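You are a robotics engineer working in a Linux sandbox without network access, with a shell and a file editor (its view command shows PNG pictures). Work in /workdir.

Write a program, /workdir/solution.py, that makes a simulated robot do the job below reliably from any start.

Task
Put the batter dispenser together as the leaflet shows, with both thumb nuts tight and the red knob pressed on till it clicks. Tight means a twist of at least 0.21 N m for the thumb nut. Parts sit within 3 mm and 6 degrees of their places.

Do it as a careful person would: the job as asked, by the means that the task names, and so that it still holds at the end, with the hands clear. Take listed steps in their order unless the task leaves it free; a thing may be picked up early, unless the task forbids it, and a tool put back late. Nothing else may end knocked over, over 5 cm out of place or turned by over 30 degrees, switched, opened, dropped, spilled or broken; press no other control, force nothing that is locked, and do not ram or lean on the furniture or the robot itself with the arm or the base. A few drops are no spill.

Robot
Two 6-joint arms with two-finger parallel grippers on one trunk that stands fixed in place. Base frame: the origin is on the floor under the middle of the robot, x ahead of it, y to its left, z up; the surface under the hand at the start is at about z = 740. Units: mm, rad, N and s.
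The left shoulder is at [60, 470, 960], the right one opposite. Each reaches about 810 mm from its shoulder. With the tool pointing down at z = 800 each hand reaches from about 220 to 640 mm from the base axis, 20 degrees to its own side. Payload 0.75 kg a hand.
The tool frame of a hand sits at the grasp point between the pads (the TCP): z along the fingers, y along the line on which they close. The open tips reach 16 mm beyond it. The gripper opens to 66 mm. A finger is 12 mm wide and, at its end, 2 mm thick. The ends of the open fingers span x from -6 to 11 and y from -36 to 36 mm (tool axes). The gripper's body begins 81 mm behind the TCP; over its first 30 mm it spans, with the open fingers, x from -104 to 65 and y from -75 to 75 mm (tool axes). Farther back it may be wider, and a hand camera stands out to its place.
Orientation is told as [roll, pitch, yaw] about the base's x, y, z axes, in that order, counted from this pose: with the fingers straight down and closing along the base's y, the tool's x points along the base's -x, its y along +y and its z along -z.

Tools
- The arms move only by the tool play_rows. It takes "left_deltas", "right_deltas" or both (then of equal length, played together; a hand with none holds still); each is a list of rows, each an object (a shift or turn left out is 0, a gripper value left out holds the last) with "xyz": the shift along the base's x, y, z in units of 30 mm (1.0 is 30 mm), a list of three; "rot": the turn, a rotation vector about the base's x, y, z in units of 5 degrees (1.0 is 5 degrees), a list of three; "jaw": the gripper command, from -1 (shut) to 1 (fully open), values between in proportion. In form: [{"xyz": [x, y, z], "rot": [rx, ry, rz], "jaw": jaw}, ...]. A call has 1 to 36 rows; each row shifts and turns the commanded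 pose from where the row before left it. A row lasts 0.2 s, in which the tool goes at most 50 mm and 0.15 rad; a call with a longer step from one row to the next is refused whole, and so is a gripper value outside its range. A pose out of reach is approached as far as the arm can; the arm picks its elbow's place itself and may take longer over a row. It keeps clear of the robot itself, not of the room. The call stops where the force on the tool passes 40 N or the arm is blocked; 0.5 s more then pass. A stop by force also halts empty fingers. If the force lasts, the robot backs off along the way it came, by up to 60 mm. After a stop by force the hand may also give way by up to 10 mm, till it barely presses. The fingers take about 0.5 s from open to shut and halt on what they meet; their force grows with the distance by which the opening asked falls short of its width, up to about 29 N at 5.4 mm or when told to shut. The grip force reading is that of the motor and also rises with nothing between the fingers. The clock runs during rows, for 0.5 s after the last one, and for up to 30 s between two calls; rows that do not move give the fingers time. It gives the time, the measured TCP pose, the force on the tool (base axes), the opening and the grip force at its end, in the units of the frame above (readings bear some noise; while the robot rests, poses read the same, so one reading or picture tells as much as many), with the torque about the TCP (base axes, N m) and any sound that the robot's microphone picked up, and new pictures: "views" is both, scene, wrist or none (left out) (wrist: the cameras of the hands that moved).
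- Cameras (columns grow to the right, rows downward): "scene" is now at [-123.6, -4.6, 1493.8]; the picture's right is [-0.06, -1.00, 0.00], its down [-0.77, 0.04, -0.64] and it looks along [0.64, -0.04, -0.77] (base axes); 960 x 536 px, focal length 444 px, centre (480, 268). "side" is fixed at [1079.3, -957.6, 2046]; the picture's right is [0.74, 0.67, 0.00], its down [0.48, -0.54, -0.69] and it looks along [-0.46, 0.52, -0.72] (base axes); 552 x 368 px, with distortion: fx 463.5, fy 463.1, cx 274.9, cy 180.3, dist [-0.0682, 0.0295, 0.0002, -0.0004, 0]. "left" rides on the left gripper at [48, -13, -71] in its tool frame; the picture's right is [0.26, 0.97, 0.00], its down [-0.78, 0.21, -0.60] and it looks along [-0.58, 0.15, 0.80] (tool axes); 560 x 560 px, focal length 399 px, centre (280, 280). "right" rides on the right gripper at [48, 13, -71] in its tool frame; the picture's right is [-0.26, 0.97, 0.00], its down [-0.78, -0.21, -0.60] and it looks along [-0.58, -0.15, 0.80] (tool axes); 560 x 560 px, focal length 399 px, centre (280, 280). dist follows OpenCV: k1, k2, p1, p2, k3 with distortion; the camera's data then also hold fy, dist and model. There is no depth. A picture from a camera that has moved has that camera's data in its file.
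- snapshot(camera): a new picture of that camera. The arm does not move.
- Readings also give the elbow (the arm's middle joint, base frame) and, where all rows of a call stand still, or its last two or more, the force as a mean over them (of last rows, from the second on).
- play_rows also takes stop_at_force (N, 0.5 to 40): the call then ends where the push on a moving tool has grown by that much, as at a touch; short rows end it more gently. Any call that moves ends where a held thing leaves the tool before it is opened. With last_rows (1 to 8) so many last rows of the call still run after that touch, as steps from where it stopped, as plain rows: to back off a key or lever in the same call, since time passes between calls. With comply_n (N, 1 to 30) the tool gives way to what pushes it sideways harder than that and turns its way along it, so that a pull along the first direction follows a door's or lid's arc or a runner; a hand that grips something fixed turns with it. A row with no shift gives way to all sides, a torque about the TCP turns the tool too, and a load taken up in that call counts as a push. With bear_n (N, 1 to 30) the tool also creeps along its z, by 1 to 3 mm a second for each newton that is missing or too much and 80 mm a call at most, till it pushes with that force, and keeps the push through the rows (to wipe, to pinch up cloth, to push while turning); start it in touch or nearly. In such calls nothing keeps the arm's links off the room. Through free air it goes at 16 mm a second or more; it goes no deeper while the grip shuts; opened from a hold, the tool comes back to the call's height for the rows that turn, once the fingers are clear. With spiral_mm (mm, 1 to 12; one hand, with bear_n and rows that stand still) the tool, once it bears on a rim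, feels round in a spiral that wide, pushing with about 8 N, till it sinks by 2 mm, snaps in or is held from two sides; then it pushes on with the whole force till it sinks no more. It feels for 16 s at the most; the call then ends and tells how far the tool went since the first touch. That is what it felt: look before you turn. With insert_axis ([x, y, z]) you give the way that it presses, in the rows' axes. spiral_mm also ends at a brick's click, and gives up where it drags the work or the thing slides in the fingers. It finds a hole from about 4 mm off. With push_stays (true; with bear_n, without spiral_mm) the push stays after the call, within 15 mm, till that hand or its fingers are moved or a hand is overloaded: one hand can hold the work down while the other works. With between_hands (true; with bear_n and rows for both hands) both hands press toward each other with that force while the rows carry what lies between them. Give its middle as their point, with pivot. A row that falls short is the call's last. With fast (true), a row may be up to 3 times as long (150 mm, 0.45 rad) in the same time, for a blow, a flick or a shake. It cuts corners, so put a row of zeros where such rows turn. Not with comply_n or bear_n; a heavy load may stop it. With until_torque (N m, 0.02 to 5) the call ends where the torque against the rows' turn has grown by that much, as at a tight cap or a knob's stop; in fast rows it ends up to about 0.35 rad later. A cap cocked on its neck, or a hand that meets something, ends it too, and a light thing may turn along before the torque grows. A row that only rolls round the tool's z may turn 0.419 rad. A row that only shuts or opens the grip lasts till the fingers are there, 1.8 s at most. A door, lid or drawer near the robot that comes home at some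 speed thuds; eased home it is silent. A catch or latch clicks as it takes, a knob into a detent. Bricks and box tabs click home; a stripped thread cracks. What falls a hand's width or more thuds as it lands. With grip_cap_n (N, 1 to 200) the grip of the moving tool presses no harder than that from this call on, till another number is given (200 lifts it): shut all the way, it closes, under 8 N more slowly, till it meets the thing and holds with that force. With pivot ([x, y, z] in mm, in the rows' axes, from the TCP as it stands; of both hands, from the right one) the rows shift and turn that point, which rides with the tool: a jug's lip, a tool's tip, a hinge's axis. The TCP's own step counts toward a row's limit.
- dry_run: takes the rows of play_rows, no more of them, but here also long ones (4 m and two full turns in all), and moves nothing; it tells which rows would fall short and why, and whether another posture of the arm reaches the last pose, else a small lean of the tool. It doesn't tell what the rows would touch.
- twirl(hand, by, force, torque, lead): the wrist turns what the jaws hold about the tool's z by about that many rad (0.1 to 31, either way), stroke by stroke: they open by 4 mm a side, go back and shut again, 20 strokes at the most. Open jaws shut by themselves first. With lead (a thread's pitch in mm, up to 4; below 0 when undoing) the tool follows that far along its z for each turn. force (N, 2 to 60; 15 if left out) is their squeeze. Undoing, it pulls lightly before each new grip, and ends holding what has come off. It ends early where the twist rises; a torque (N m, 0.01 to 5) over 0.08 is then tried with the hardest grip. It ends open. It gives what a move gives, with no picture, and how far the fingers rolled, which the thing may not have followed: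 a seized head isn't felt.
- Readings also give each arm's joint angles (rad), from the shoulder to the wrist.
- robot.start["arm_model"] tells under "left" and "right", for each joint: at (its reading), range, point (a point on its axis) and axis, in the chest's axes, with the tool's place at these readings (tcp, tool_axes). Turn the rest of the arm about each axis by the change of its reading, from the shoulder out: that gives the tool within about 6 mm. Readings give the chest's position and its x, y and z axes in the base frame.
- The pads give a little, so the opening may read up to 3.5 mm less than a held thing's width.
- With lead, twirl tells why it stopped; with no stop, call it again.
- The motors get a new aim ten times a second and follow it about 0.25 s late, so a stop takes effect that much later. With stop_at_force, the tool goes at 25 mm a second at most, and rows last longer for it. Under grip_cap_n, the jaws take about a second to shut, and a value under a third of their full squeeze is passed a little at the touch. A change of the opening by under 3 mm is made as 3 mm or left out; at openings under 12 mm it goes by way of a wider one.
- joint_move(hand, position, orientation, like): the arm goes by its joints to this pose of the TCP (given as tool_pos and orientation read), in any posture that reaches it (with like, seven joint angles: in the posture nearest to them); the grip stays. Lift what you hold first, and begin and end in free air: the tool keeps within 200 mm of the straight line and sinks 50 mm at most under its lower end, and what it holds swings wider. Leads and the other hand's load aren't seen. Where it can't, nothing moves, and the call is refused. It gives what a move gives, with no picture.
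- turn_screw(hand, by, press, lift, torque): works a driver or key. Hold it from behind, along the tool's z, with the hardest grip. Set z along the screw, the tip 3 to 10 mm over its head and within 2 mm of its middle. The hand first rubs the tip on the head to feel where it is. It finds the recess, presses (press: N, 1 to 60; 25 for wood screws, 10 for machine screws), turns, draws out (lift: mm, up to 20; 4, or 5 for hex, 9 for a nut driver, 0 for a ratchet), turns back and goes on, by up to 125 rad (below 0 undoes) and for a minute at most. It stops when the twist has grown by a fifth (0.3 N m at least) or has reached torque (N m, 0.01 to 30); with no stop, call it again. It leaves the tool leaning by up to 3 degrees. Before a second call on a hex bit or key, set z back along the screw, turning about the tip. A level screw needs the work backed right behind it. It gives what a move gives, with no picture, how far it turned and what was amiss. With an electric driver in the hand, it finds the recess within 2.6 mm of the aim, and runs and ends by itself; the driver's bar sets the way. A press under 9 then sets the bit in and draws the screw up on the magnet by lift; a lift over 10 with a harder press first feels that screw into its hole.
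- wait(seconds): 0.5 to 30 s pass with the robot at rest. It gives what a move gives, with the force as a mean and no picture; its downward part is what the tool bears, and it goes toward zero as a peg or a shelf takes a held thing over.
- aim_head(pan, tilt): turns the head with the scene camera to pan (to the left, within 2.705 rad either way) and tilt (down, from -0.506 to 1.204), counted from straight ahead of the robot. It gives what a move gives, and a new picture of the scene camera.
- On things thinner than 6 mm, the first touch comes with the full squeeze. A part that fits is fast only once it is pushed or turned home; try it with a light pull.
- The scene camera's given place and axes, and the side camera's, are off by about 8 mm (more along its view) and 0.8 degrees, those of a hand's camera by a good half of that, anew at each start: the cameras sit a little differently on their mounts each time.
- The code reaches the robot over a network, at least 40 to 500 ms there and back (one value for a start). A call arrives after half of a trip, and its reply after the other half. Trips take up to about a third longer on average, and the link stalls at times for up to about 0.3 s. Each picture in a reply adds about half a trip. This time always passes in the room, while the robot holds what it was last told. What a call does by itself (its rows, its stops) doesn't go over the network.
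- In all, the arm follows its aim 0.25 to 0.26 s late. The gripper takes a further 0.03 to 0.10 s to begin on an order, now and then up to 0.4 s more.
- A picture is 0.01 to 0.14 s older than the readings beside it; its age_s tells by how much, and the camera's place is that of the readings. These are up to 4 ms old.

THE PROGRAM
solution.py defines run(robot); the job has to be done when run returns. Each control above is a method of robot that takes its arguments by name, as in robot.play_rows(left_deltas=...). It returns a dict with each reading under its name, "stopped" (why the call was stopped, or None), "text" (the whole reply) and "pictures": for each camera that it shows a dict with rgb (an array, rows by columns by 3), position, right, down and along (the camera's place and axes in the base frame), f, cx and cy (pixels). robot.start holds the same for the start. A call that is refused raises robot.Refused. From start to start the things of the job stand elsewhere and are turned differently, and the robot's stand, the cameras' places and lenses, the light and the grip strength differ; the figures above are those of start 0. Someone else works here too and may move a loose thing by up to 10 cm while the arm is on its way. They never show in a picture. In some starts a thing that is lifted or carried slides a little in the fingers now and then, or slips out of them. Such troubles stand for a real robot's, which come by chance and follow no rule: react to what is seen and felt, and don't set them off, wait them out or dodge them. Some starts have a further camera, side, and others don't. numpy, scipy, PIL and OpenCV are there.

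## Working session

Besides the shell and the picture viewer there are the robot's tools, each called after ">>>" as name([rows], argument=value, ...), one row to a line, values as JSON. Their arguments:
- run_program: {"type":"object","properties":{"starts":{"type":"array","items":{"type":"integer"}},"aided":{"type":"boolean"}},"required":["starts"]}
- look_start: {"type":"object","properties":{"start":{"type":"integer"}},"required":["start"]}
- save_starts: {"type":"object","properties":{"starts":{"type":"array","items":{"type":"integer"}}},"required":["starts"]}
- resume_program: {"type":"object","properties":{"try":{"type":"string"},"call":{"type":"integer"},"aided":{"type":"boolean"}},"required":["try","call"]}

Start 0 reads:
time: 0.0
left_tool_pos: [346.1, 63.1, 1010.0]
left_orientation: [0.012, 0.009, -0.005]
left_force: [-0.2, 0.4, -0.4]
left_wrist_torque: [0.02, 0.01, -0.01]
left_gripper_width: 66.0
left_finger_force: 0.0
left_joint angles: [0.958, 0.522, 0.0, 0.986, 0.002, 1.651, 0.953]
left_elbow: [176.0, 305.9, 1190.9]
right_tool_pos: [401.8, -301.4, 1004.8]
right_orientation: [-0.007, 0.014, 0.003]
right_force: [0.3, 0.8, 0.7]
right_wrist_torque: [0.03, -0.02, 0.0]
right_gripper_width: 66.0
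right_finger_force: 0.0
right_joint angles: [0.459, 0.098, 0.0, 1.635, 0.0, 1.424, 0.456]
right_elbow: [138.9, -431.0, 1253.0]
chest position: [0.0, 0.1, 959.9]
chest axes: [[1.0, -0.0002, 0.0], [0.0002, 1.0, 0.0], [0.0, 0.0, 1.0]]
head pan, tilt: [-0.056, 0.876]
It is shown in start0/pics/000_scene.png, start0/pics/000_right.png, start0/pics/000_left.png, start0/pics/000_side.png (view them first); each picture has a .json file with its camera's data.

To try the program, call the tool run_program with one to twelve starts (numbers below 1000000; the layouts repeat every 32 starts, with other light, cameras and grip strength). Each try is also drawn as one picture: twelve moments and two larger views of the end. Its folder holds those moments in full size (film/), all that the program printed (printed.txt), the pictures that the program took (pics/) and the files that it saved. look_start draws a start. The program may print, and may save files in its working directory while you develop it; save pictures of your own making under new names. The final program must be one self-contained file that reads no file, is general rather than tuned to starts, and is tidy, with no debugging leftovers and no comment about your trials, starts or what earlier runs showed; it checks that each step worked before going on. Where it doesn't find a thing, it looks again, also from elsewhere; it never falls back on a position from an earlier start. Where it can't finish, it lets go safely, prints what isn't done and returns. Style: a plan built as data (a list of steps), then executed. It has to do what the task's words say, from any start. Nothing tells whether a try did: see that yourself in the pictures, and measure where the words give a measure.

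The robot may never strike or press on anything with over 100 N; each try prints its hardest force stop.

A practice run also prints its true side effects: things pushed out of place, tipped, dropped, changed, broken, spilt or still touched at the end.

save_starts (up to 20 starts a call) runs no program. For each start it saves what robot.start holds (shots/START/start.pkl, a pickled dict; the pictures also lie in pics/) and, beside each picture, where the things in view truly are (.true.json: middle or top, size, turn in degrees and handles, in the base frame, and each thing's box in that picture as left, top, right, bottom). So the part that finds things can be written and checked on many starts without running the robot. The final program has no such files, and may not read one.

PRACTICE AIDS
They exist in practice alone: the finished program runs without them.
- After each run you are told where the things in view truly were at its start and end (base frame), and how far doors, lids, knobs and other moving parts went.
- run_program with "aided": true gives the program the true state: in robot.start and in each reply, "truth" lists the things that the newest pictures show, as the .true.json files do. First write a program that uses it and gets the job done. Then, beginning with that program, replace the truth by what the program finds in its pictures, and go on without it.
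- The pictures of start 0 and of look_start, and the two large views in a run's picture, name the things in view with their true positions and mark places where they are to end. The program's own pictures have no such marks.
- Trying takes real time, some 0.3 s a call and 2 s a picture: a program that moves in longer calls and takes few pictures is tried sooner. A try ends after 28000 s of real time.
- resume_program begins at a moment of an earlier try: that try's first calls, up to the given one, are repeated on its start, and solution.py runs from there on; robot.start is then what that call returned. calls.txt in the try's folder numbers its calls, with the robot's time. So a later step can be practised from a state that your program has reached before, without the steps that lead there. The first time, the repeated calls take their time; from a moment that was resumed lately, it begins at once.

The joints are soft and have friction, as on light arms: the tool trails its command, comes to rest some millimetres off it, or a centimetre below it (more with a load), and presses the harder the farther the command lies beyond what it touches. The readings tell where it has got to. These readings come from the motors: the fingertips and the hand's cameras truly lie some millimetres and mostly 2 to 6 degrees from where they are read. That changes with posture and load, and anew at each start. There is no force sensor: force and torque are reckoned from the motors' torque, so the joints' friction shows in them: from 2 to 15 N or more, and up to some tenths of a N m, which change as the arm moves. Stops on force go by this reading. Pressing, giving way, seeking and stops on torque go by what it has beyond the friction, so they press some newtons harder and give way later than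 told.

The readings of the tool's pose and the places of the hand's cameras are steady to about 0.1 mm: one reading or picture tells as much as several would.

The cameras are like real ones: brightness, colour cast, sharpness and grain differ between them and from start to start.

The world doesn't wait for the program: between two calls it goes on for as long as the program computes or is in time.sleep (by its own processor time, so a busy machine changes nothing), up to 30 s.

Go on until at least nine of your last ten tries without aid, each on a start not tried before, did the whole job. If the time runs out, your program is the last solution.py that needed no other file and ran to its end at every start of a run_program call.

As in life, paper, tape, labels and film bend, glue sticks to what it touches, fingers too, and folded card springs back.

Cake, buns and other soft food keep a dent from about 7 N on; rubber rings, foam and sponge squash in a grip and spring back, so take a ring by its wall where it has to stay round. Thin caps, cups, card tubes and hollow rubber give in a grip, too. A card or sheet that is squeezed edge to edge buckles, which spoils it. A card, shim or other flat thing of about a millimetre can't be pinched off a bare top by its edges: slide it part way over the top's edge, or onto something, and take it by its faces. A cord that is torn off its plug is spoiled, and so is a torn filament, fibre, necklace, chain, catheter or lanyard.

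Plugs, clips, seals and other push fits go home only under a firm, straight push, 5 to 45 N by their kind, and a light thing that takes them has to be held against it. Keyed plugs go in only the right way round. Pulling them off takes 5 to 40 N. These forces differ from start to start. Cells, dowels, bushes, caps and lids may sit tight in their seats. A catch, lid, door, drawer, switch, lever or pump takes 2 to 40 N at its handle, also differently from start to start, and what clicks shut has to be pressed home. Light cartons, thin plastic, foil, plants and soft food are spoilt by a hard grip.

```bash
cd /workdir; ls -laR . | head -50; cat start0/pics/*.json; nproc; free -g; python3 -c "import cv2, numpy, scipy; print(cv2.__version__, numpy.__version__, scipy.__version__)"
```

```text
.:
total 16
drwxr-xr-x  4 agent agent 4096 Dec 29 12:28 .
drwxr-xr-x 22 root  root  4096 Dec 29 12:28 ..
drwxr-xr-x  2 agent agent 4096 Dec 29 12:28 pics
drwxr-xr-x  3 agent agent 4096 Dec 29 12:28 start0

./pics:
total 8
drwxr-xr-x 2 agent agent 4096 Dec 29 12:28 .
drwxr-xr-x 4 agent agent 4096 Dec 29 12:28 ..

./start0:
total 12
drwxr-xr-x 3 agent agent 4096 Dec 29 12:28 .
drwxr-xr-x 4 agent agent 4096 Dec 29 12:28 ..
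drwxr-xr-x 2 agent agent 4096 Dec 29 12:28 pics

./start0/pics:
total 2028
drwxr-xr-x 2 agent agent   4096 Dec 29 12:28 .
drwxr-xr-x 3 agent agent   4096 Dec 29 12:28 ..
-rw-r--r-- 1 agent agent    193 Jan  1  1970 000_left.json
-rw-r--r-- 1 agent agent 505822 Jan  1  1970 000_left.png
-rw-r--r-- 1 agent agent    197 Jan  1  1970 000_right.json
-rw-r--r-- 1 agent agent 457403 Jan  1  1970 000_right.png
-rw-r--r-- 1 agent agent    194 Jan  1  1970 000_scene.json
-rw-r--r-- 1 agent agent 727698 Jan  1  1970 000_scene.png
-rw-r--r-- 1 agent agent    275 Jan  1  1970 000_side.json
-rw-r--r-- 1 agent agent 354849 Jan  1  1970 000_side.png
{"position": [297.5, 49.0, 1082.0], "right": [-0.2508, 0.9679, 0.0153], "down": [0.7827, 0.1935, 0.5917], "along": [0.5697, 0.1604, -0.806], "f": 399.0, "cx": 280.0, "cy": 280.0, "age_s": 0.03}{"position": [354.8, -288.9, 1076.8], "right": [0.2535, 0.9673, -0.01], "down": [0.7843, -0.1995, 0.5874], "along": [0.5662, -0.1567, -0.8092], "f": 399.0, "cx": 280.0, "cy": 280.0, "age_s": 0.032}{"position": [-123.6, -4.6, 1493.8], "right": [-0.0556, -0.9985, 0.0], "down": [-0.7672, 0.0428, -0.64], "along": [0.639, -0.0356, -0.7684], "f": 444.3, "cx": 480.0, "cy": 268.0, "age_s": 0.028}{"position": [1079.3, -957.6, 2046.0], "right": [0.7447, 0.6674, 0.0], "down": [0.4811, -0.5367, -0.6932], "along": [-0.4626, 0.5162, -0.7208], "f": 463.5, "cx": 274.9, "cy": 180.3, "fy": 463.1, "dist": [-0.0682, 0.0295, 0.0002, -0.0004, 0], "model": "radial", "age_s": 0.09}2
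               total        used        free      shared  buff/cache   available
Mem:               3           0           3           0           0           3
Swap:              0           0           0
4.12.0 2.3.5 1.16.1
```

View /workdir/start0/pics/000_scene.png

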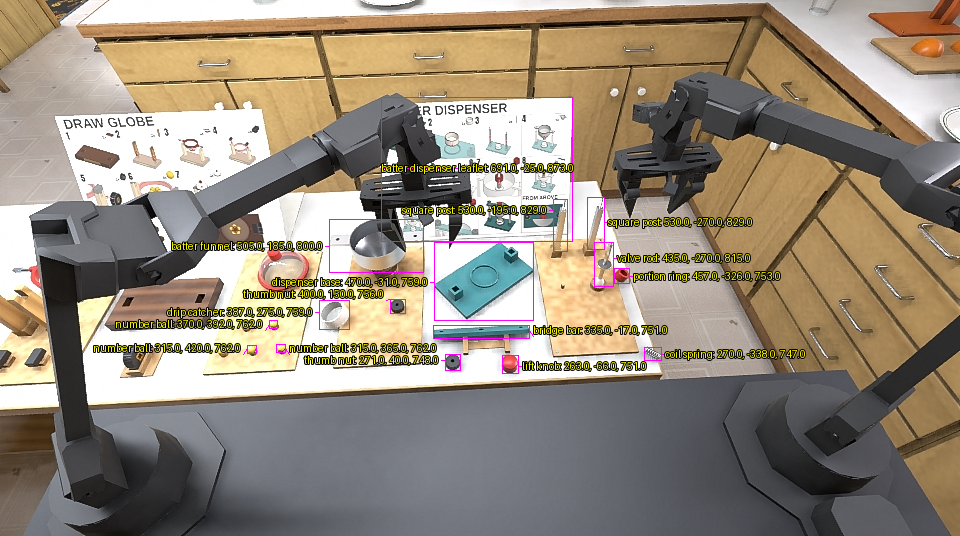

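View /workdir/start0/pics/000_right.png

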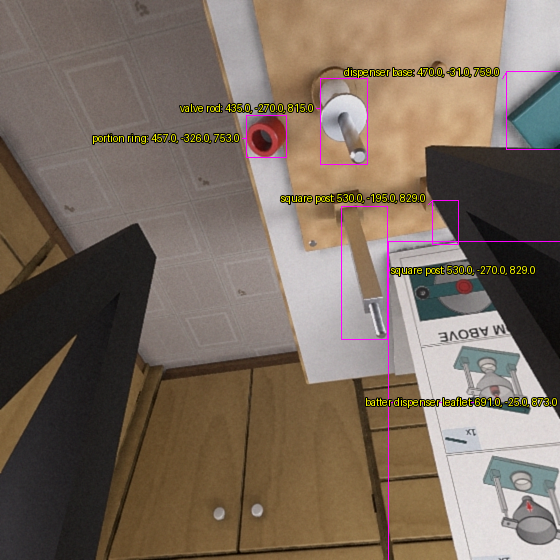

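View /workdir/start0/pics/000_left.png

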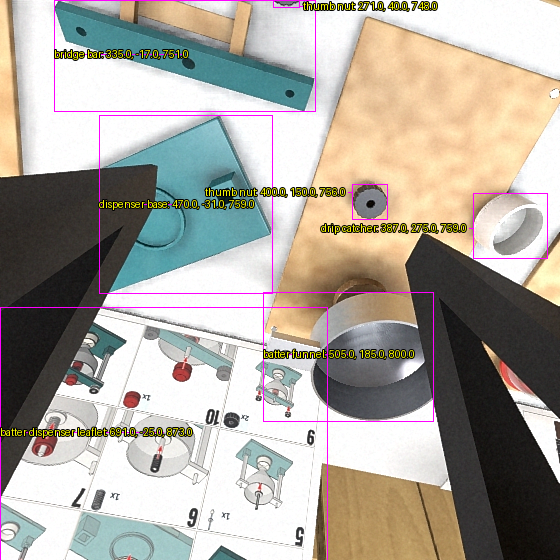

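View /workdir/start0/pics/000_side.png

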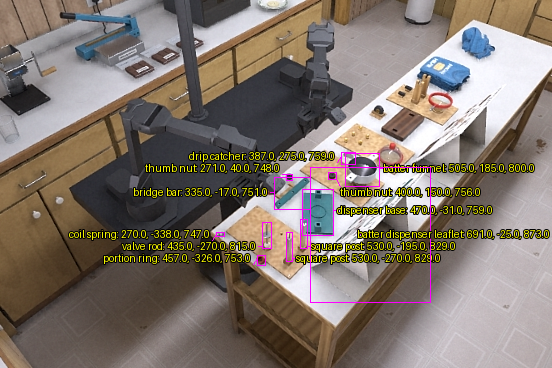

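>>> save_starts(starts=[0,1,2,3,4,5,6,7,8,9,10,11,12,13,14,15])

```text
shots/0: start.pkl, pics/000_scene.true.json, pics/000_right.true.json, pics/000_left.true.json, pics/000_side.true.json
shots/1: start.pkl, pics/000_scene.true.json, pics/000_right.true.json, pics/000_left.true.json, pics/000_side.true.json
shots/2: start.pkl, pics/000_scene.true.json, pics/000_right.true.json, pics/000_left.true.json, pics/000_side.true.json
shots/3: start.pkl, pics/000_scene.true.json, pics/000_right.true.json, pics/000_left.true.json, pics/000_side.true.json
shots/4: start.pkl, pics/000_scene.true.json, pics/000_right.true.json, pics/000_left.true.json, pics/000_side.true.json
shots/5: start.pkl, pics/000_scene.true.json, pics/000_right.true.json, pics/000_left.true.json, pics/000_side.true.json
shots/6: start.pkl, pics/000_scene.true.json, pics/000_right.true.json, pics/000_left.true.json, pics/000_side.true.json
shots/7: start.pkl, pics/000_scene.true.json, pics/000_right.true.json, pics/000_left.true.json, pics/000_side.true.json
shots/8: start.pkl, pics/000_scene.true.json, pics/000_right.true.json, pics/000_left.true.json, pics/000_side.true.json
shots/9: start.pkl, pics/000_scene.true.json, pics/000_right.true.json, pics/000_left.true.json, pics/000_side.true.json
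shots/10: start.pkl, pics/000_scene.true.json, pics/000_right.true.json, pics/000_left.true.json, pics/000_side.true.json
shots/11: start.pkl, pics/000_scene.true.json, pics/000_right.true.json, pics/000_left.true.json, pics/000_side.true.json
shots/12: start.pkl, pics/000_scene.true.json, pics/000_right.true.json, pics/000_left.true.json, pics/000_side.true.json
shots/13: start.pkl, pics/000_scene.true.json, pics/000_right.true.json, pics/000_left.true.json, pics/000_side.true.json
shots/14: start.pkl, pics/000_scene.true.json, pics/000_right.true.json, pics/000_left.true.json, pics/000_side.true.json
shots/15: start.pkl, pics/000_scene.true.json, pics/000_right.true.json, pics/000_left.true.json, pics/000_side.true.json
```

```bash
cd /workdir; ls shots/0/pics; cat shots/0/pics/000_scene.true.json; python3 -c "
import pickle
s=pickle.load(open('shots/0/start.pkl','rb'))
for k,v in s.items():
    if k=='pictures':
        for c,p in v.items(): print(c,{a:(b.shape if a=='rgb' else b) for a,b in p.items()})
    else: print(k,repr(v))
"
```

```text
000_left.json
000_left.png
000_left.true.json
000_right.json
000_right.png
000_right.true.json
000_scene.json
000_scene.png
000_scene.true.json
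000_side.json
000_side.png
000_side.true.json
{"time_s": 0.0, "things": [{"name": "dispenser base", "centre": [470.0, -31.0, 759.0], "size": [190.0, 110.0, 38.0], "yaw": 127.0, "tilt": 0, "foot_top_z": [740.0, 778.0], "box": [434, 242, 533, 320]}, {"name": "drip catcher", "centre": [387.0, 275.0, 759.0], "size": [52.0, 52.0, 26.0], "yaw": -148.0, "tilt": 15, "foot_top_z": [737.0, 780.0], "box": [319, 300, 349, 329]}, {"name": "square post", "centre": [530.0, -195.0, 829.0], "size": [12.0, 12.0, 163.0], "yaw": -90.0, "tilt": 0, "foot_top_z": [748.0, 911.0], "box": [553, 199, 567, 251]}, {"name": "square post", "centre": [530.0, -270.0, 829.0], "size": [12.0, 12.0, 163.0], "yaw": -90.0, "tilt": 0, "foot_top_z": [748.0, 911.0], "box": [587, 197, 604, 249]}, {"name": "batter funnel", "centre": [505.0, 185.0, 800.0], "size": [186.0, 107.0, 105.0], "yaw": -90.0, "tilt": 0, "foot_top_z": [748.0, 853.0], "box": [329, 219, 423, 272]}, {"name": "valve rod", "centre": [435.0, -270.0, 815.0], "size": [28.0, 28.0, 134.0], "yaw": -90.0, "tilt": 0, "foot_top_z": [748.0, 882.0], "box": [594, 242, 613, 286]}, {"name": "coil spring", "centre": [270.0, -338.0, 747.0], "size": [15.0, 15.0, 30.0], "yaw": 139.0, "tilt": 90, "foot_top_z": [737.0, 757.0], "box": [644, 347, 661, 360]}, {"name": "portion ring", "centre": [457.0, -326.0, 753.0], "size": [27.0, 27.0, 18.0], "yaw": -40.0, "tilt": 22, "foot_top_z": [738.0, 769.0], "box": [614, 268, 629, 283]}, {"name": "bridge bar", "centre": [335.0, -17.0, 751.0], "size": [186.0, 26.0, 8.0], "yaw": -90.0, "tilt": 37, "foot_top_z": [740.0, 762.0], "box": [433, 325, 529, 338]}, {"name": "thumb nut", "centre": [271.0, 40.0, 748.0], "size": [28.0, 28.0, 17.0], "yaw": -58.0, "tilt": 0, "foot_top_z": [740.0, 757.0], "box": [445, 354, 460, 370]}, {"name":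 "thumb nut", "centre": [400.0, 150.0, 756.0], "size": [28.0, 28.0, 17.0], "yaw": 156.0, "tilt": 0, "foot_top_z": [748.0, 765.0], "box": [390, 299, 405, 313]}, {"name": "lift knob", "centre": [263.0, -66.0, 751.0], "size": [30.0, 30.0, 23.0], "yaw": 173.0, "tilt": 0, "foot_top_z": [740.0, 763.0], "box": [502, 355, 518, 373]}, {"name": "number ball", "centre": [315.0, 365.0, 762.0], "size": [15.0, 15.0, 15.0], "yaw": -90.0, "tilt": 0, "foot_top_z": [754.0, 769.0], "box": [276, 344, 285, 352]}, {"name": "batter dispenser leaflet", "centre": [691.0, -25.0, 873.0], "size": [420.0, 193.0, 265.0], "yaw": -90.0, "tilt": 0, "foot_top_z": [740.0, 1005.0], "box": [381, 97, 572, 241]}, {"name": "number ball", "centre": [370.0, 392.0, 762.0], "size": [15.0, 15.0, 15.0], "yaw": -90.0, "tilt": 0, "foot_top_z": [754.0, 769.0], "box": [269, 320, 277, 328]}, {"name": "number ball", "centre": [315.0, 420.0, 762.0], "size": [15.0, 15.0, 15.0], "yaw": -90.0, "tilt": 0, "foot_top_z": [754.0, 769.0], "box": [247, 345, 256, 353]}]}stopped None
text 'time: 0.0\nleft_tool_pos: [346.1, 63.1, 1010.0]\nleft_orientation: [0.012, 0.009, -0.005]\nleft_force: [-0.2, 0.4, -0.4]\nleft_wrist_torque: [0.02, 0.01, -0.01]\nleft_gripper_width: 66.0\nleft_finger_force: 0.0\nleft_joint angles: [0.958, 0.522, 0.0, 0.986, 0.002, 1.651, 0.953]\nleft_elbow: [176.0, 305.9, 1190.9]\nright_tool_pos: [401.8, -301.4, 1004.8]\nright_orientation: [-0.007, 0.014, 0.003]\nright_force: [0.3, 0.8, 0.7]\nright_wrist_torque: [0.03, -0.02, 0.0]\nright_gripper_width: 66.0\nright_finger_force: 0.0\nright_joint angles: [0.459, 0.098, 0.0, 1.635, 0.0, 1.424, 0.456]\nright_elbow: [138.9, -431.0, 1253.0]\nchest position: [0.0, 0.1, 959.9]\nchest axes: [[1.0, -0.0002, 0.0], [0.0002, 1.0, 0.0], [0.0, 0.0, 1.0]]\nhead pan, tilt: [-0.056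, 0.876]'
time 0.0
left_tool_pos [346.1, 63.1, 1010.0]
left_orientation [0.012, 0.009, -0.005]
left_force [-0.2, 0.4, -0.4]
left_wrist_torque [0.02, 0.01, -0.01]
left_gripper_width 66.0
left_finger_force 0.0
left_joint angles [0.958, 0.522, 0.0, 0.986, 0.002, 1.651, 0.953]
left_elbow [176.0, 305.9, 1190.9]
right_tool_pos [401.8, -301.4, 1004.8]
right_orientation [-0.007, 0.014, 0.003]
right_force [0.3, 0.8, 0.7]
right_wrist_torque [0.03, -0.02, 0.0]
right_gripper_width 66.0
right_finger_force 0.0
right_joint angles [0.459, 0.098, 0.0, 1.635, 0.0, 1.424, 0.456]
right_elbow [138.9, -431.0, 1253.0]
chest position [0.0, 0.1, 959.9]
chest axes [[1.0, -0.0002, 0.0], [0.0002, 1.0, 0.0], [0.0, 0.0, 1.0]]
head pan, tilt [-0.056, 0.876]
scene {'position': array([-123.6,   -4.6, 1493.8]), 'right': array([-0.0556, -0.9985,  0.    ]), 'down': array([-0.7672,  0.0428, -0.64  ]), 'along': array([ 0.639 , -0.0356, -0.7684]), 'f': 444.3, 'cx': 480.0, 'cy': 268.0, 'age_s': 0.028, 'rgb': (536, 960, 3)}
right {'position': array([ 354.8, -288.9, 1076.8]), 'right': array([ 0.2535,  0.9673, -0.01  ]), 'down': array([ 0.7843, -0.1995,  0.5874]), 'along': array([ 0.5662, -0.1567, -0.8092]), 'f': 399.0, 'cx': 280.0, 'cy': 280.0, 'age_s': 0.032, 'rgb': (560, 560, 3)}
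left {'position': array([ 297.5,   49. , 1082. ]), 'right': array([-0.2508,  0.9679,  0.0153]), 'down': array([0.7827, 0.1935, 0.5917]), 'along': array([ 0.5697,  0.1604, -0.806 ]), 'f': 399.0, 'cx': 280.0, 'cy': 280.0, 'age_s': 0.03, 'rgb': (560, 560, 3)}
side {'position': array([1079.3, -957.6, 2046. ]), 'right': array([0.7447, 0.6674, 0.    ]), 'down': array([ 0.4811, -0.5367, -0.6932]), 'along': array([-0.4626,  0.5162, -0.7208]), 'f': 463.5, 'cx': 274.9, 'cy': 180.3, 'fy': 463.1, 'dist': array([-0.0682,  0.0295,  0.0002, -0.0004,  0.    ]), 'model': 'radial', 'age_s': 0.09, 'rgb': (368, 552, 3)}
arm_model {'left': {'at': [0.95766, 0.52116, 0.0, 0.98541, 0.0014, 1.65091, 0.95225], 'range': [[-3.05433, 3.05433], [-1.81514, 1.22173], [0.0, 0.0], [0.03491, 3.10669], [-3.05433, 3.05433], [-1.8326, 2.19911], [-3.05433, 3.05433]], 'point': [[60.0, 470.0, -48.1], [60.0, 470.0, 0.0], [60.0, 470.0, 0.0], [175.7, 305.6, 230.5], [290.6, 142.4, 243.3], [348.0, 60.8, 249.8], [346.9, 62.0, 145.0]], 'axis': [[0.0, 0.0, -1.0], [0.8178, 0.5755, 0.0], [0.0, 0.0, 0.0], [0.8178, 0.5755, 0.0], [-0.5743, 0.8161, -0.0642], [0.8179, 0.5754, -0.0015], [0.0103, -0.0121, 0.9999]], 'slides': [False, False, False, False, False, False, False], 'tcp': [346.0, 63.2, 50.0], 'tool_axes': [[-0.9999, 0.0046, 0.0096], [0.0047, 0.9999, 0.0121], [-0.0095, 0.0121, -0.9999]]}, 'right': {'at': [0.45867, 0.09687, 0.0, 1.6359, -0.0007, 1.42489, 0.45501], 'range': [[-3.05433, 3.05433], [-1.81514, 1.22173], [0.0, 0.0], [0.03491, 3.10669], [-3.05433, 3.05433], [-1.8326, 2.19911], [-3.05433, 3.05433]], 'point': [[60.0, -470.0, -48.0], [60.0, -470.0, 0.0], [60.0, -470.0, 0.0], [139.2, -430.9, 292.8], [316.2, -343.5, 260.6], [404.6, -299.8, 244.4], [403.2, -300.6, 139.7]], 'axis': [[0.0, 0.0, 1.0], [-0.4428, 0.8966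, 0.0], [0.0, 0.0, 0.0], [-0.4428, 0.8966, 0.0], [0.8849, 0.437, -0.1613], [-0.4429, 0.8966, -0.0008], [-0.0142, -0.0078, -0.9999]], 'slides': [False, False, False, False, False, False, False], 'tcp': [401.9, -301.4, 44.7], 'tool_axes': [[-0.9999, -0.0029, 0.0134], [-0.003, 1.0, -0.0078], [-0.0134, -0.0078, -0.9999]]}}
```

>>> save_starts(starts=[16,17,18,19,20,21,22,23,24,25,26,27,28,29,30,31])

```text
shots/16: start.pkl, pics/000_scene.true.json, pics/000_right.true.json, pics/000_left.true.json, pics/000_side.true.json
shots/17: start.pkl, pics/000_scene.true.json, pics/000_right.true.json, pics/000_left.true.json, pics/000_side.true.json
shots/18: start.pkl, pics/000_scene.true.json, pics/000_right.true.json, pics/000_left.true.json, pics/000_side.true.json
shots/19: start.pkl, pics/000_scene.true.json, pics/000_right.true.json, pics/000_left.true.json, pics/000_side.true.json
shots/20: start.pkl, pics/000_scene.true.json, pics/000_right.true.json, pics/000_left.true.json, pics/000_side.true.json
shots/21: start.pkl, pics/000_scene.true.json, pics/000_right.true.json, pics/000_left.true.json, pics/000_side.true.json
shots/22: start.pkl, pics/000_scene.true.json, pics/000_right.true.json, pics/000_left.true.json, pics/000_side.true.json
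shots/23: start.pkl, pics/000_scene.true.json, pics/000_right.true.json, pics/000_left.true.json, pics/000_side.true.json
shots/24: start.pkl, pics/000_scene.true.json, pics/000_right.true.json, pics/000_left.true.json, pics/000_side.true.json
shots/25: start.pkl, pics/000_scene.true.json, pics/000_right.true.json, pics/000_left.true.json, pics/000_side.true.json
shots/26: start.pkl, pics/000_scene.true.json, pics/000_right.true.json, pics/000_left.true.json, pics/000_side.true.json
shots/27: start.pkl, pics/000_scene.true.json, pics/000_right.true.json, pics/000_left.true.json, pics/000_side.true.json
shots/28: start.pkl, pics/000_scene.true.json, pics/000_right.true.json, pics/000_left.true.json, pics/000_side.true.json
shots/29: start.pkl, pics/000_scene.true.json, pics/000_right.true.json, pics/000_left.true.json, pics/000_side.true.json
shots/30: start.pkl, pics/000_scene.true.json, pics/000_right.true.json, pics/000_left.true.json, pics/000_side.true.json
shots/31: start.pkl, pics/000_scene.true.json, pics/000_right.true.json, pics/000_left.true.json, pics/000_side.true.json
```

```bash
cd /workdir; mkdir -p tmp; cat > tmp/mont.py <<'E'
import pickle, cv2, numpy as np, sys
def mont(starts,out,crop=(200,60,780,420),sc=1.0,cols=3):
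    ims=[]
    for s in starts:
        d=pickle.load(open(f'shots/{s}/start.pkl','rb'))
        im=d['pictures']['scene']['rgb'][crop[1]:crop[3],crop[0]:crop[2],::-1].copy()
        im=cv2.resize(im,None,fx=sc,fy=sc,interpolation=cv2.INTER_CUBIC)
        cv2.putText(im,str(s),(5,25),0,0.9,(0,0,255),2)
        ims.append(im)
    rows=[np.hstack(ims[i:i+cols]) for i in range(0,len(ims),cols)]
    cv2.imwrite(out,np.vstack(rows))
if __name__=='__main__':
    mont(range(1,10),'tmp/m1.png')
E
python3 tmp/mont.py
```

```text
(no output)
```

View /workdir/tmp/m1.png

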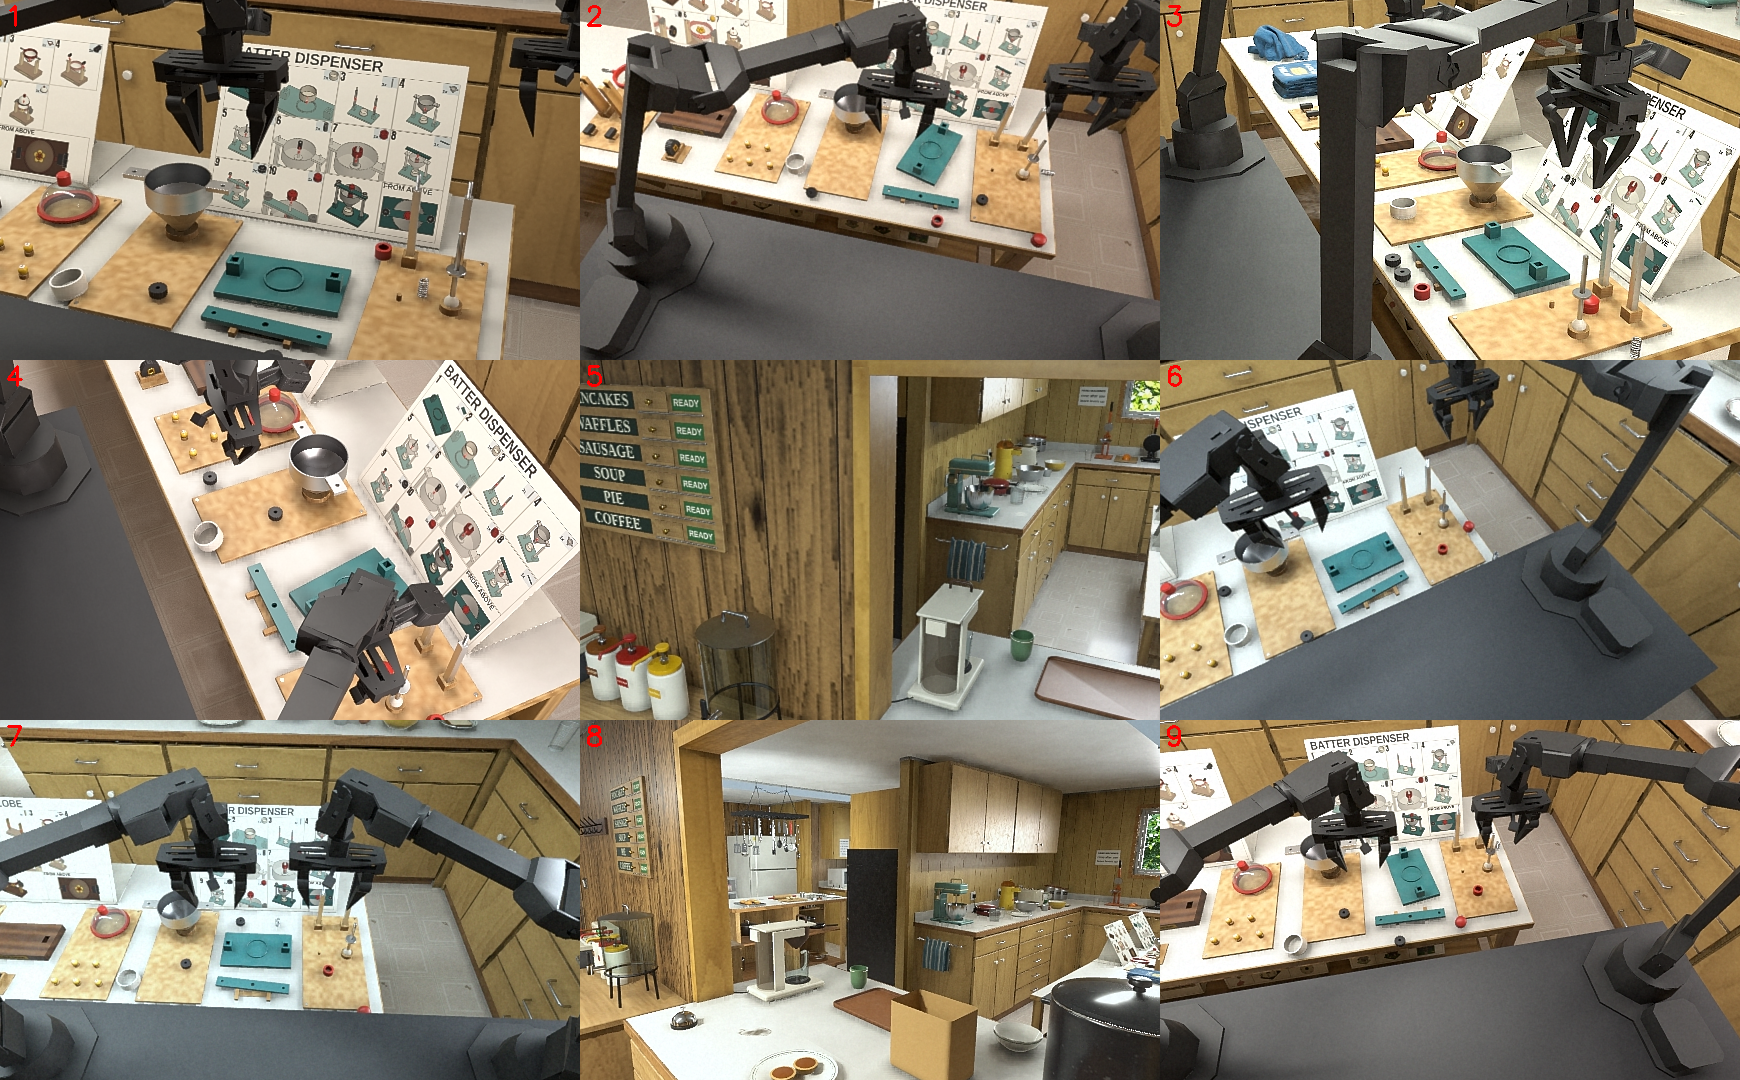

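```bash
cd /workdir; cat > tmp/tab.py <<'E'
import json, glob, pickle, numpy as np
def truth(s):
    T=[]
    for f in glob.glob(f'shots/{s}/pics/*.true.json'):
        for t in json.load(open(f))['things']:
            if not any(u['name']==t['name'] and u['centre']==t['centre'] for u in T): T.append(t)
    return T
if __name__=='__main__':
  for s in range(32):
    d=pickle.load(open(f'shots/{s}/start.pkl','rb'))
    p=d['pictures']['scene']
    print(s,'cam',p['position'].round(0),'f',round(p['f']),p['rgb'].shape[:2],'dist' in p,d['head pan, tilt'],'side' in d['pictures'],'L',np.round(d['left_tool_pos']),'R',np.round(d['right_tool_pos']), d['pictures']['left']['f'], d['pictures']['left']['rgb'].shape[:2], 'dist' in d['pictures']['left'],d['chest position'])
E
python3 tmp/tab.py
```

```text
0 cam [-124.   -5. 1494.] f 444 (536, 960) False [-0.056, 0.876] True L [ 346.   63. 1010.] R [ 402. -301. 1005.] 399.0 (560, 560) False [0.0, 0.1, 959.9]Traceback (most recent call last):
  File "/workdir/tmp/tab.py", line 12, in <module>
    print(s,'cam',p['position'].round(0),'f',round(p['f']),p['rgb'].shape[:2],'dist' in p,d['head pan, tilt'],'side' in d['pictures'],'L',np.round(d['left_tool_pos']),'R',np.round(d['right_tool_pos']), d['pictures']['left']['f'], d['pictures']['left']['rgb'].shape[:2], 'dist' in d['pictures']['left'],d['chest position'])
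                                                                                          ~^^^^^^^^^^^^^^^^^^
KeyError: 'head pan, tilt'
```

```bash
cd /workdir; cat > tmp/tab2.py <<'E'
import sys; sys.path.insert(0,'tmp')
from tab import truth
names=['dispenser base','drip catcher','square post','batter funnel','valve rod','coil spring','portion ring','bridge bar','thumb nut','lift knob','batter dispenser leaflet']
for n in names:
    print('==',n)
    o=[]
    for s in range(32):
        ts=[t for t in truth(s) if t['name']==n]
        if n in('square post','batter dispenser leaflet','batter funnel','valve rod') and s>9: continue
        o.append(f"{s}:"+"|".join("%d,%d,%d y%d t%d"%(*t['centre'],t['yaw'],t['tilt']) for t in ts))
    print('  '.join(o))
E
python3 tmp/tab2.py
```

```text
== dispenser base
0:470,-31,759 y127 t0  1:423,-20,759 y-88 t0  2:512,-32,759 y-17 t0  3:504,14,759 y-88 t0  4:513,50,759 y9 t0  5:476,-35,759 y-87 t0  6:374,-72,759 y-87 t0  7:390,75,759 y-90 t0  8:432,-74,759 y-96 t0  9:499,-45,759 y-171 t0  10:495,-89,759 y170 t0  11:468,25,759 y-84 t0  12:498,-37,759 y-88 t0  13:488,-24,759 y-90 t0  14:512,87,759 y-138 t0  15:461,15,759 y92 t0  16:522,-57,759 y-26 t0  17:556,-38,759 y90 t0  18:403,22,759 y-88 t0  19:432,-84,759 y-87 t0  20:496,-69,759 y-90 t0  21:453,119,759 y-85 t0  22:413,16,759 y-84 t0  23:436,-134,759 y-71 t0  24:540,-125,759 y-89 t0  25:440,25,759 y-90 t0  26:426,-27,759 y-98 t0  27:473,-10,759 y-178 t0  28:415,-135,759 y78 t0  29:440,-75,759 y-90 t0  30:458,-90,759 y-139 t0  31:469,-27,759 y-84 t0
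== drip catcher
0:387,275,759 y-148 t15  1:309,282,758 y113 t12  2:389,302,753 y178 t0  3:388,251,761 y40 t0  4:321,256,760 y152 t19  5:452,313,757 y-108 t10  6:308,255,753 y-170 t0  7:281,394,753 y6 t0  8:266,174,759 y-156 t16  9:316,274,758 y77 t14  10:416,255,753 y-8 t0  11:397,206,761 y-73 t0  12:309,159,758 y-4 t12  13:414,297,753 y-80 t0  14:395,301,761 y-101 t0  15:374,321,760 y70 t17  16:407,85,758 y4 t13  17:437,67,753 y176 t0  18:263,335,757 y35 t10  19:403,224,759 y2 t15  20:426,257,753 y-87 t0  21:265,394,759 y86 t15  22:377,356,753 y-17 t0  23:388,182,758 y86 t12  24:479,46,761 y131 t0  25:341,212,761 y97 t0  26:346,285,757 y86 t11  27:394,313,757 y19 t10  28:252,112,757 y54 t10  29:369,72,761 y45 t0  30:403,110,761 y16 t0  31:258,111,758 y-177 t12
== square post
0:530,-195,829 y-90 t0|530,-270,829 y-90 t0  1:530,-195,829 y-90 t0|530,-270,829 y-90 t0  2:580,-195,829 y-90 t0|580,-270,829 y-90 t0  3:580,-145,829 y-90 t0|580,-220,829 y-90 t0  4:580,-95,829 y-90 t0|580,-170,829 y-90 t0  5:580,-195,829 y-90 t0|580,-270,829 y-90 t0  6:480,-245,829 y-90 t0|480,-320,829 y-90 t0  7:480,-95,829 y-90 t0|480,-170,829 y-90 t0  8:530,-245,829 y-90 t0|530,-320,829 y-90 t0  9:580,-195,829 y-90 t0|580,-270,829 y-90 t0
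== batter funnel
0:505,185,800 y-90 t0  1:505,185,800 y-90 t0  2:555,185,800 y-90 t0  3:555,235,800 y-90 t0  4:555,285,800 y-90 t0  5:555,185,800 y-90 t0  6:455,135,800 y-90 t0  7:455,285,800 y-90 t0  8:505,135,800 y-90 t0  9:555,185,800 y-90 t0
== valve rod
0:435,-270,815 y-90 t0  1:435,-270,815 y-90 t0  2:485,-270,815 y-90 t0  3:485,-220,815 y-90 t0  4:485,-170,815 y-90 t0  5:485,-270,815 y-90 t0  6:385,-320,815 y-90 t0  7:385,-170,815 y-90 t0  8:435,-320,815 y-90 t0  9:485,-270,815 y-90 t0
== coil spring
0:270,-338,747 y139 t90  1:456,-226,763 y-14 t0  2:512,-336,747 y0 t90  3:536,-290,755 y170 t0  4:426,-242,755 y-155 t0  5:442,-260,763 y146 t0  6:221,-391,755 y33 t0  7:486,22,755 y-69 t0  8:532,-63,755 y-129 t0  9:565,-324,755 y-81 t0  10:311,-278,755 y-154 t0  11:368,-131,763 y68 t0  12:304,-114,755 y-52 t0  13:316,-291,755 y160 t0  14:524,-214,763 y78 t0  15:497,-158,763 y7 t0  16:389,-189,763 y162 t0  17:441,-77,755 y-81 t0  18:532,99,755 y176 t0  19:544,10,755 y73 t0  20:460,-243,763 y-21 t0  21:544,145,755 y-154 t0  22:556,52,755 y100 t0  23:487,-287,763 y170 t0  24:439,-368,763 y178 t0  25:253,-167,747 y-89 t90  26:318,-250,763 y2 t0  27:352,-327,755 y-90 t0  28:240,-318,755 y1 t0  29:485,-217,763 y49 t0  30:324,42,755 y70 t0  31:377,-69,755 y96 t0
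== portion ring
0:457,-326,753 y-40 t22  1:540,-151,757 y-80 t0  2:303,-74,749 y41 t0  3:315,-23,749 y81 t0  4:528,-225,754 y-28 t23  5:330,-327,753 y-9 t21  6:304,-275,757 y-162 t0  7:327,-116,757 y-120 t0  8:254,-52,749 y41 t0  9:403,-220,757 y123 t0  10:663,-344,749 y-26 t0  11:450,-277,753 y144 t21  12:426,111,757 y17 t0  13:528,-208,757 y-36 t0  14:518,-42,754 y169 t27  15:294,-274,754 y78 t26  16:329,-231,757 y15 t0  17:300,-335,749 y174 t0  18:642,-257,749 y-33 t0  19:266,-341,754 y17 t25  20:407,-202,757 y79 t0  21:343,-50,757 y-80 t0  22:251,-183,749 y-35 t0  23:572,-403,757 y-159 t0  24:355,-203,749 y-76 t0  25:537,-3,749 y31 t0  26:332,112,757 y150 t0  27:277,-172,757 y-154 t0  28:522,-170,749 y82 t0  29:393,-375,754 y35 t23  30:263,-77,749 y-174 t0  31:
== bridge bar
0:335,-17,751 y-90 t37  1:311,-28,754 y-92 t0  2:360,-25,754 y-90 t0  3:360,25,754 y-90 t0  4:376,73,754 y-89 t0  5:362,-17,754 y-90 t0  6:271,-65,754 y-84 t0  7:278,77,754 y-95 t0  8:310,-75,754 y-90 t0  9:351,-22,754 y-92 t0  10:355,-73,754 y-94 t0  11:336,32,751 y-90 t35  12:365,-19,754 y-89 t0  13:364,-19,754 y-98 t0  14:332,68,750 y-90 t30  15:296,32,754 y-87 t0  16:326,-27,744 y-91 t0  17:358,-21,754 y-87 t0  18:287,20,753 y-81 t19  19:283,-79,752 y-83 t19  20:376,-73,754 y-74 t0  21:310,132,754 y-92 t0  22:292,19,754 y-88 t0  23:303,-117,754 y-89 t0  24:421,-118,754 y-97 t0  25:335,18,752 y-93 t27  26:302,-21,744 y-81 t0  27:324,-25,754 y-85 t0  28:310,-125,754 y-90 t0  29:343,-77,749 y-86 t27  30:310,-75,754 y-90 t0  31:310,-25,754 y-90 t0
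== thumb nut
0:271,40,748 y-58 t0|400,150,756 y156 t0  1:255,-57,748 y-75 t0|335,147,756 y78 t0  2:315,237,751 y-40 t38|381,-172,756 y-77 t0  3:305,88,748 y104 t0|303,36,748 y-98 t0  4:375,396,748 y-61 t0|457,258,756 y169 t0  5:306,-3,748 y13 t0|427,107,756 y-107 t0  6:442,266,748 y-111 t0|230,114,756 y-53 t0  7:330,257,756 y100 t0|487,132,748 y127 t0  8:336,64,756 y4 t0|345,176,756 y51 t0  9:390,150,756 y175 t0|284,15,748 y127 t0  10:474,34,748 y-130 t0|332,66,756 y-146 t0  11:251,67,748 y6 t0|288,345,748 y-88 t0  12:323,299,748 y-62 t0|597,-14,748 y-135 t0  13:305,300,748 y-140 t0|372,200,756 y3 t0  14:331,296,756 y-99 t0|422,228,756 y-25 t0  15:413,195,756 y-89 t0|367,80,748 y36 t0  16:319,285,748 y-13 t0|310,140,748 y77 t0  17:377,298,748 y-98 t0|304,-28,748 y94 t0  18:383,181,756 y-63 t0|247,251,748 y-119 t0  19:279,253,748 y66 t0|328,137,756 y-60 t0  20:459,134,756 y14 t0|344,253,748 y-175 t0  21:249,69,748 y-122 t0|416,283,756 y-105 t0  22:396,207,756 y-46 t0|333,204,756 y-120 t0  23:255,-9,748 y-96 t0|355,56,756 y-7 t0  24:351,109,748 y-85 t0|408,-257,756 y151 t0  25:314,359,748 y-12 t0|261,-20,748 y167 t0  26:303,215,756 y174 t0|386,-225,756 y-3 t0  27:377,217,756 y-155 t0|259,17,748 y-25 t0  28:386,51,756 y-171 t0|326,105,756 y-134 t0  29:362,180,756 y132 t0|390,250,748 y-57 t0  30:289,234,754 y-4 t90|265,92,751 y-111 t38  31:369,4,748 y-74 t0|251,177,748 y63 t0
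== lift knob
0:263,-66,751 y173 t0  1:254,-176,751 y4 t0  2:306,-306,751 y37 t0  3:536,-173,759 y94 t0  4:493,-115,759 y-17 t0  5:  6:342,-379,756 y147 t18  7:215,-197,756 y-67 t24  8:247,-314,751 y173 t0  9:310,-150,755 y152 t18  10:436,-256,759 y20 t0  11:272,-73,751 y-113 t0  12:384,-202,759 y5 t0  13:691,-281,751 y42 t0  14:302,-121,751 y-11 t0  15:334,-221,759 y6 t0  16:445,-220,759 y174 t0  17:417,-1,751 y-137 t0  18:277,-167,759 y73 t0  19:320,-271,759 y-6 t0  20:664,-370,751 y-60 t0  21:322,-178,756 y91 t19  22:421,-273,757 y12 t28  23:402,-298,759 y-95 t0  24:506,-292,759 y-180 t0  25:361,-130,759 y64 t0  26:  27:345,-208,759 y44 t0  28:253,-180,751 y109 t0  29:545,-26,751 y138 t0  30:490,-293,759 y-84 t0  31:504,-323,757 y-60 t28
== batter dispenser leaflet
0:691,-25,873 y-90 t0  1:  2:741,-25,873 y-90 t0  3:  4:  5:741,-15,873 y-90 t0  6:645,-7,873 y-90 t0  7:637,57,873 y-90 t0  8:695,-66,873 y-90 t0  9:741,-25,873 y-90 t0
```

```bash
cd /workdir; cat > tmp/tab3.py <<'E'
import pickle, numpy as np
np.set_printoptions(suppress=True)
for s in range(32):
    d=pickle.load(open(f'shots/{s}/start.pkl','rb'))
    p=d['pictures']['scene']
    l=d['pictures']['left']
    print(s,p['position'].round(0),p['along'].round(2),round(p['f']),p['rgb'].shape[:2],p.get('model',''),d.get('head pan, tilt'),'S' if 'side' in d['pictures'] else '','L',np.round(d['left_tool_pos']),'R',np.round(d['right_tool_pos']), l['f'], l['rgb'].shape[0], l.get('model',''),d['pictures']['right']['f'],d['arm_model']['left']['point'][1])
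d=pickle.load(open(f'shots/1/start.pkl','rb'))
print(d.keys()); print(d['text'])
E
python3 tmp/tab3.py
```

```text
0 [-124.   -5. 1494.] [ 0.64 -0.04 -0.77] 444 (536, 960)  [-0.056, 0.876] S L [ 346.   63. 1010.] R [ 402. -301. 1005.] 399.0 560  399.0 [60.0, 470.0, 0.0]
1 [-426. -289. 1414.] [ 0.82  0.24 -0.52] 736 (536, 960)  None S L [ 288.   17. 1045.] R [ 454. -371. 1047.] 399.0 560  399.0 [60.0, 470.0, 0.0]
2 [-136.   16. 1482.] [ 0.5   0.12 -0.86] 356 (536, 960)  [0.227, 1.03] S L [348.  52. 990.] R [ 383. -246. 1028.] 399.0 560  399.0 [60.0, 470.0, 0.0]
3 [ -61. -961. 1405.] [ 0.36  0.82 -0.44] 736 (536, 960)  None S L [ 336.  108. 1042.] R [ 404. -310. 1071.] 399.0 560  399.0 [60.0, 470.0, 0.0]
4 [ 109. -540. 1857.] [ 0.23  0.52 -0.82] 736 (536, 960)  None S L [ 360.  212. 1035.] R [ 372. -188.  985.] 399.0 560  399.0 [60.0, 470.0, 0.0]
5 [ 930. 4633. 1953.] [ 0.41 -0.84 -0.37] 569 (536, 960)  None S L [ 351.   24. 1003.] R [ 376. -248.  984.] 399.0 560  399.0 [60.0, 470.0, 0.0]
6 [-142.  -34. 1482.] [ 0.46 -0.24 -0.86] 326 (536, 960)  [-0.476, 1.026] S L [ 286.   35. 1041.] R [ 409. -373. 1028.] 399.0 560  399.0 [60.0, 470.0, 0.0]
7 [-125.    2. 1492.] [ 0.62  0.02 -0.78] 333 (536, 960)  [0.03, 0.899] S L [ 263.  121. 1078.] R [ 279.  -74. 1072.] 399.0 560  399.0 [60.0, 470.0, 0.0]
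8 [-103. 3936. 1519.] [ 0.72 -0.67 -0.19] 401 (536, 960)  None S L [349.  48. 986.] R [ 364. -294. 1073.] 399.0 560  399.0 [60.0, 470.0, 0.0]
9 [-134.  -14. 1483.] [ 0.52 -0.1  -0.85] 325 (536, 960)  [-0.192, 1.011] S L [347.  57. 978.] R [ 367. -247.  979.] 399.0 560  399.0 [60.0, 470.0, 0.0]
10 [-482. -298. 1568.] [ 0.78  0.21 -0.59] 736 (536, 960)  None S L [ 285.   44. 1049.] R [ 344. -322. 1021.] 399.0 560  399.0 [60.0, 470.0, 0.0]
11 [-138.  -16. 1480.] [ 0.48 -0.11 -0.87] 353 (536, 960)  [-0.234, 1.052] S L [ 327.  135. 1017.] R [ 312. -165. 1056.] 399.0 560  399.0 [60.0, 470.0, 0.0]
12 [ -11. 3950. 1709.] [ 0.7  -0.66 -0.27] 384 (536, 960)  None S L [392. 141. 975.] R [ 324. -138. 1006.] 399.0 560  399.0 [60.0, 470.0, 0.0]
13 [-130.  -20. 1489.] [ 0.57 -0.15 -0.81] 394 (536, 960)  [-0.26, 0.941] S L [ 281.   68. 1074.] R [ 288. -752. 1023.] 399.0 560  399.0 [60.0, 470.0, 0.0]
14 [-132.   31. 1490.] [ 0.56  0.23 -0.79] 400 (536, 960)  [0.396, 0.916] S L [ 317.  155. 1070.] R [ 405. -184.  974.] 399.0 560  399.0 [60.0, 470.0, 0.0]
15 [-125.  -22. 1495.] [ 0.63 -0.17 -0.76] 366 (536, 960)  [-0.258, 0.862] S L [ 274.   89. 1060.] R [ 362. -208. 1024.] 399.0 560  399.0 [60.0, 470.0, 0.0]
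16 [1316. 4294. 2052.] [ 0.35 -0.78 -0.53] 448 (536, 960)  None S L [ 273.   97. 1056.] R [ 389. -242. 1014.] 399.0 560  399.0 [60.0, 470.0, 0.0]
17 [1514. 5666. 1935.] [ 0.14 -0.95 -0.28] 736 (536, 960)  None S L [ 271.  100. 1062.] R [ 322. -144. 1017.] 399.0 560  399.0 [60.0, 470.0, 0.0]
18 [-128.  -11. 1489.] [ 0.59 -0.08 -0.8 ] 436 (536, 960)  [-0.14, 0.932] S L [403. 193. 976.] R [ 321. -147. 1012.] 399.0 560  399.0 [60.0, 470.0, 0.0]
19 [1531. 5053. 2015.] [ 0.18 -0.91 -0.36] 736 (536, 960)  None S L [ 282.   59. 1045.] R [ 356. -218. 1011.] 399.0 560  399.0 [60.0, 470.0, 0.0]
20 [-132.   14. 1485.] [ 0.54  0.1  -0.84] 428 (536, 960)  [0.185, 0.991] S L [ 283.   60. 1071.] R [ 460. -312.  993.] 399.0 560  399.0 [60.0, 470.0, 0.0]
21 [  52. -910. 1373.] [ 0.22  0.87 -0.44] 736 (536, 960)  None S L [ 364.  204. 1036.] R [347. -62. 993.] 399.0 560  399.0 [60.0, 470.0, 0.0]
22 [ -88. -299. 1885.] [ 0.4   0.27 -0.88] 736 (536, 960)  None S L [ 362.  207. 1026.] R [ 334. -111.  982.] 399.0 560  399.0 [60.0, 470.0, 0.0]
23 [-129.  -15. 1488.] [ 0.58 -0.11 -0.81] 405 (536, 960)  [-0.185, 0.944] S L [ 288.   13. 1048.] R [ 283. -345. 1072.] 399.0 560  399.0 [60.0, 470.0, 0.0]
24 [-133.  -19. 1485.] [ 0.54 -0.14 -0.83] 330 (536, 960)  [-0.251, 0.983] S L [ 351.   29. 1013.] R [ 431. -407. 1073.] 399.0 560  399.0 [60.0, 470.0, 0.0]
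25 [1316. 4793. 2054.] [ 0.26 -0.87 -0.42] 640 (536, 960)  None S L [ 331.  123. 1018.] R [ 272.  -98. 1072.] 399.0 560  399.0 [60.0, 470.0, 0.0]
26 [-768. -440. 1734.] [ 0.77  0.27 -0.58] 736 (536, 960)  None S L [ 286.   36. 1078.] R [ 458. -321. 1015.] 399.0 560  399.0 [60.0, 470.0, 0.0]
27 [-382. -453. 1446.] [ 0.73  0.42 -0.54] 736 (536, 960)  None S L [ 338.  100. 1043.] R [ 478. -337.  985.] 399.0 560  399.0 [60.0, 470.0, 0.0]
28 [-126.   -8. 1491.] [ 0.61 -0.06 -0.79] 445 (536, 960)  [-0.099, 0.908] S L [351.  24. 952.] R [ 351. -467. 1076.] 399.0 560  399.0 [60.0, 470.0, 0.0]
29 [-135.   -8. 1481.] [ 0.5  -0.06 -0.86] 372 (536, 960)  [-0.115, 1.037] S L [ 346.   64. 1014.] R [ 387. -254. 1050.] 399.0 560  399.0 [60.0, 470.0, 0.0]
30 [-130.   -5. 1485.] [ 0.56 -0.04 -0.83] 335 (536, 960)  [-0.07, 0.981] S L [ 282.   61. 1075.] R [ 378. -177.  999.] 399.0 560  399.0 [60.0, 470.0, 0.0]
31 [-140. -902. 1392.] [ 0.47  0.75 -0.47] 736 (536, 960)  None S L [ 279.   77. 1049.] R [ 331. -254. 1072.] 399.0 560  399.0 [60.0, 470.0, 0.0]
dict_keys(['stopped', 'text', 'time', 'left_tool_pos', 'left_orientation', 'left_force', 'left_wrist_torque', 'left_gripper_width', 'left_finger_force', 'left_joint angles', 'left_elbow', 'right_tool_pos', 'right_orientation', 'right_force', 'right_wrist_torque', 'right_gripper_width', 'right_finger_force', 'right_joint angles', 'right_elbow', 'chest position', 'chest axes', 'pictures', 'arm_model'])
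time: 0.0
left_tool_pos: [287.9, 16.8, 1045.4]
left_orientation: [0.018, 0.007, -0.005]
left_force: [-1.2, 1.5, 0.0]
left_wrist_torque: [-0.08, -0.01, 0.0]
left_gripper_width: 66.0
left_finger_force: 0.1
left_joint angles: [1.105, 0.606, 0.0, 0.721, 0.0, 1.833, 1.1]
left_elbow: [159.1, 273.9, 1172.7]
right_tool_pos: [454.2, -370.7, 1046.6]
right_orientation: [-0.003, 0.016, 0.001]
right_force: [0.1, 0.1, 0.2]
right_wrist_torque: [-0.02, -0.04, -0.02]
right_gripper_width: 66.0
right_finger_force: 0.1
right_joint angles: [0.246, 0.171, 0.0, 1.396, 0.002, 1.59, 0.243]
right_elbow: [166.0, -442.9, 1245.0]
chest position: [0.1, -0.0, 960.1]
chest axes: [[1.0, -0.0002, 0.0], [0.0002, 1.0, 0.0], [0.0, 0.0, 1.0]]
```

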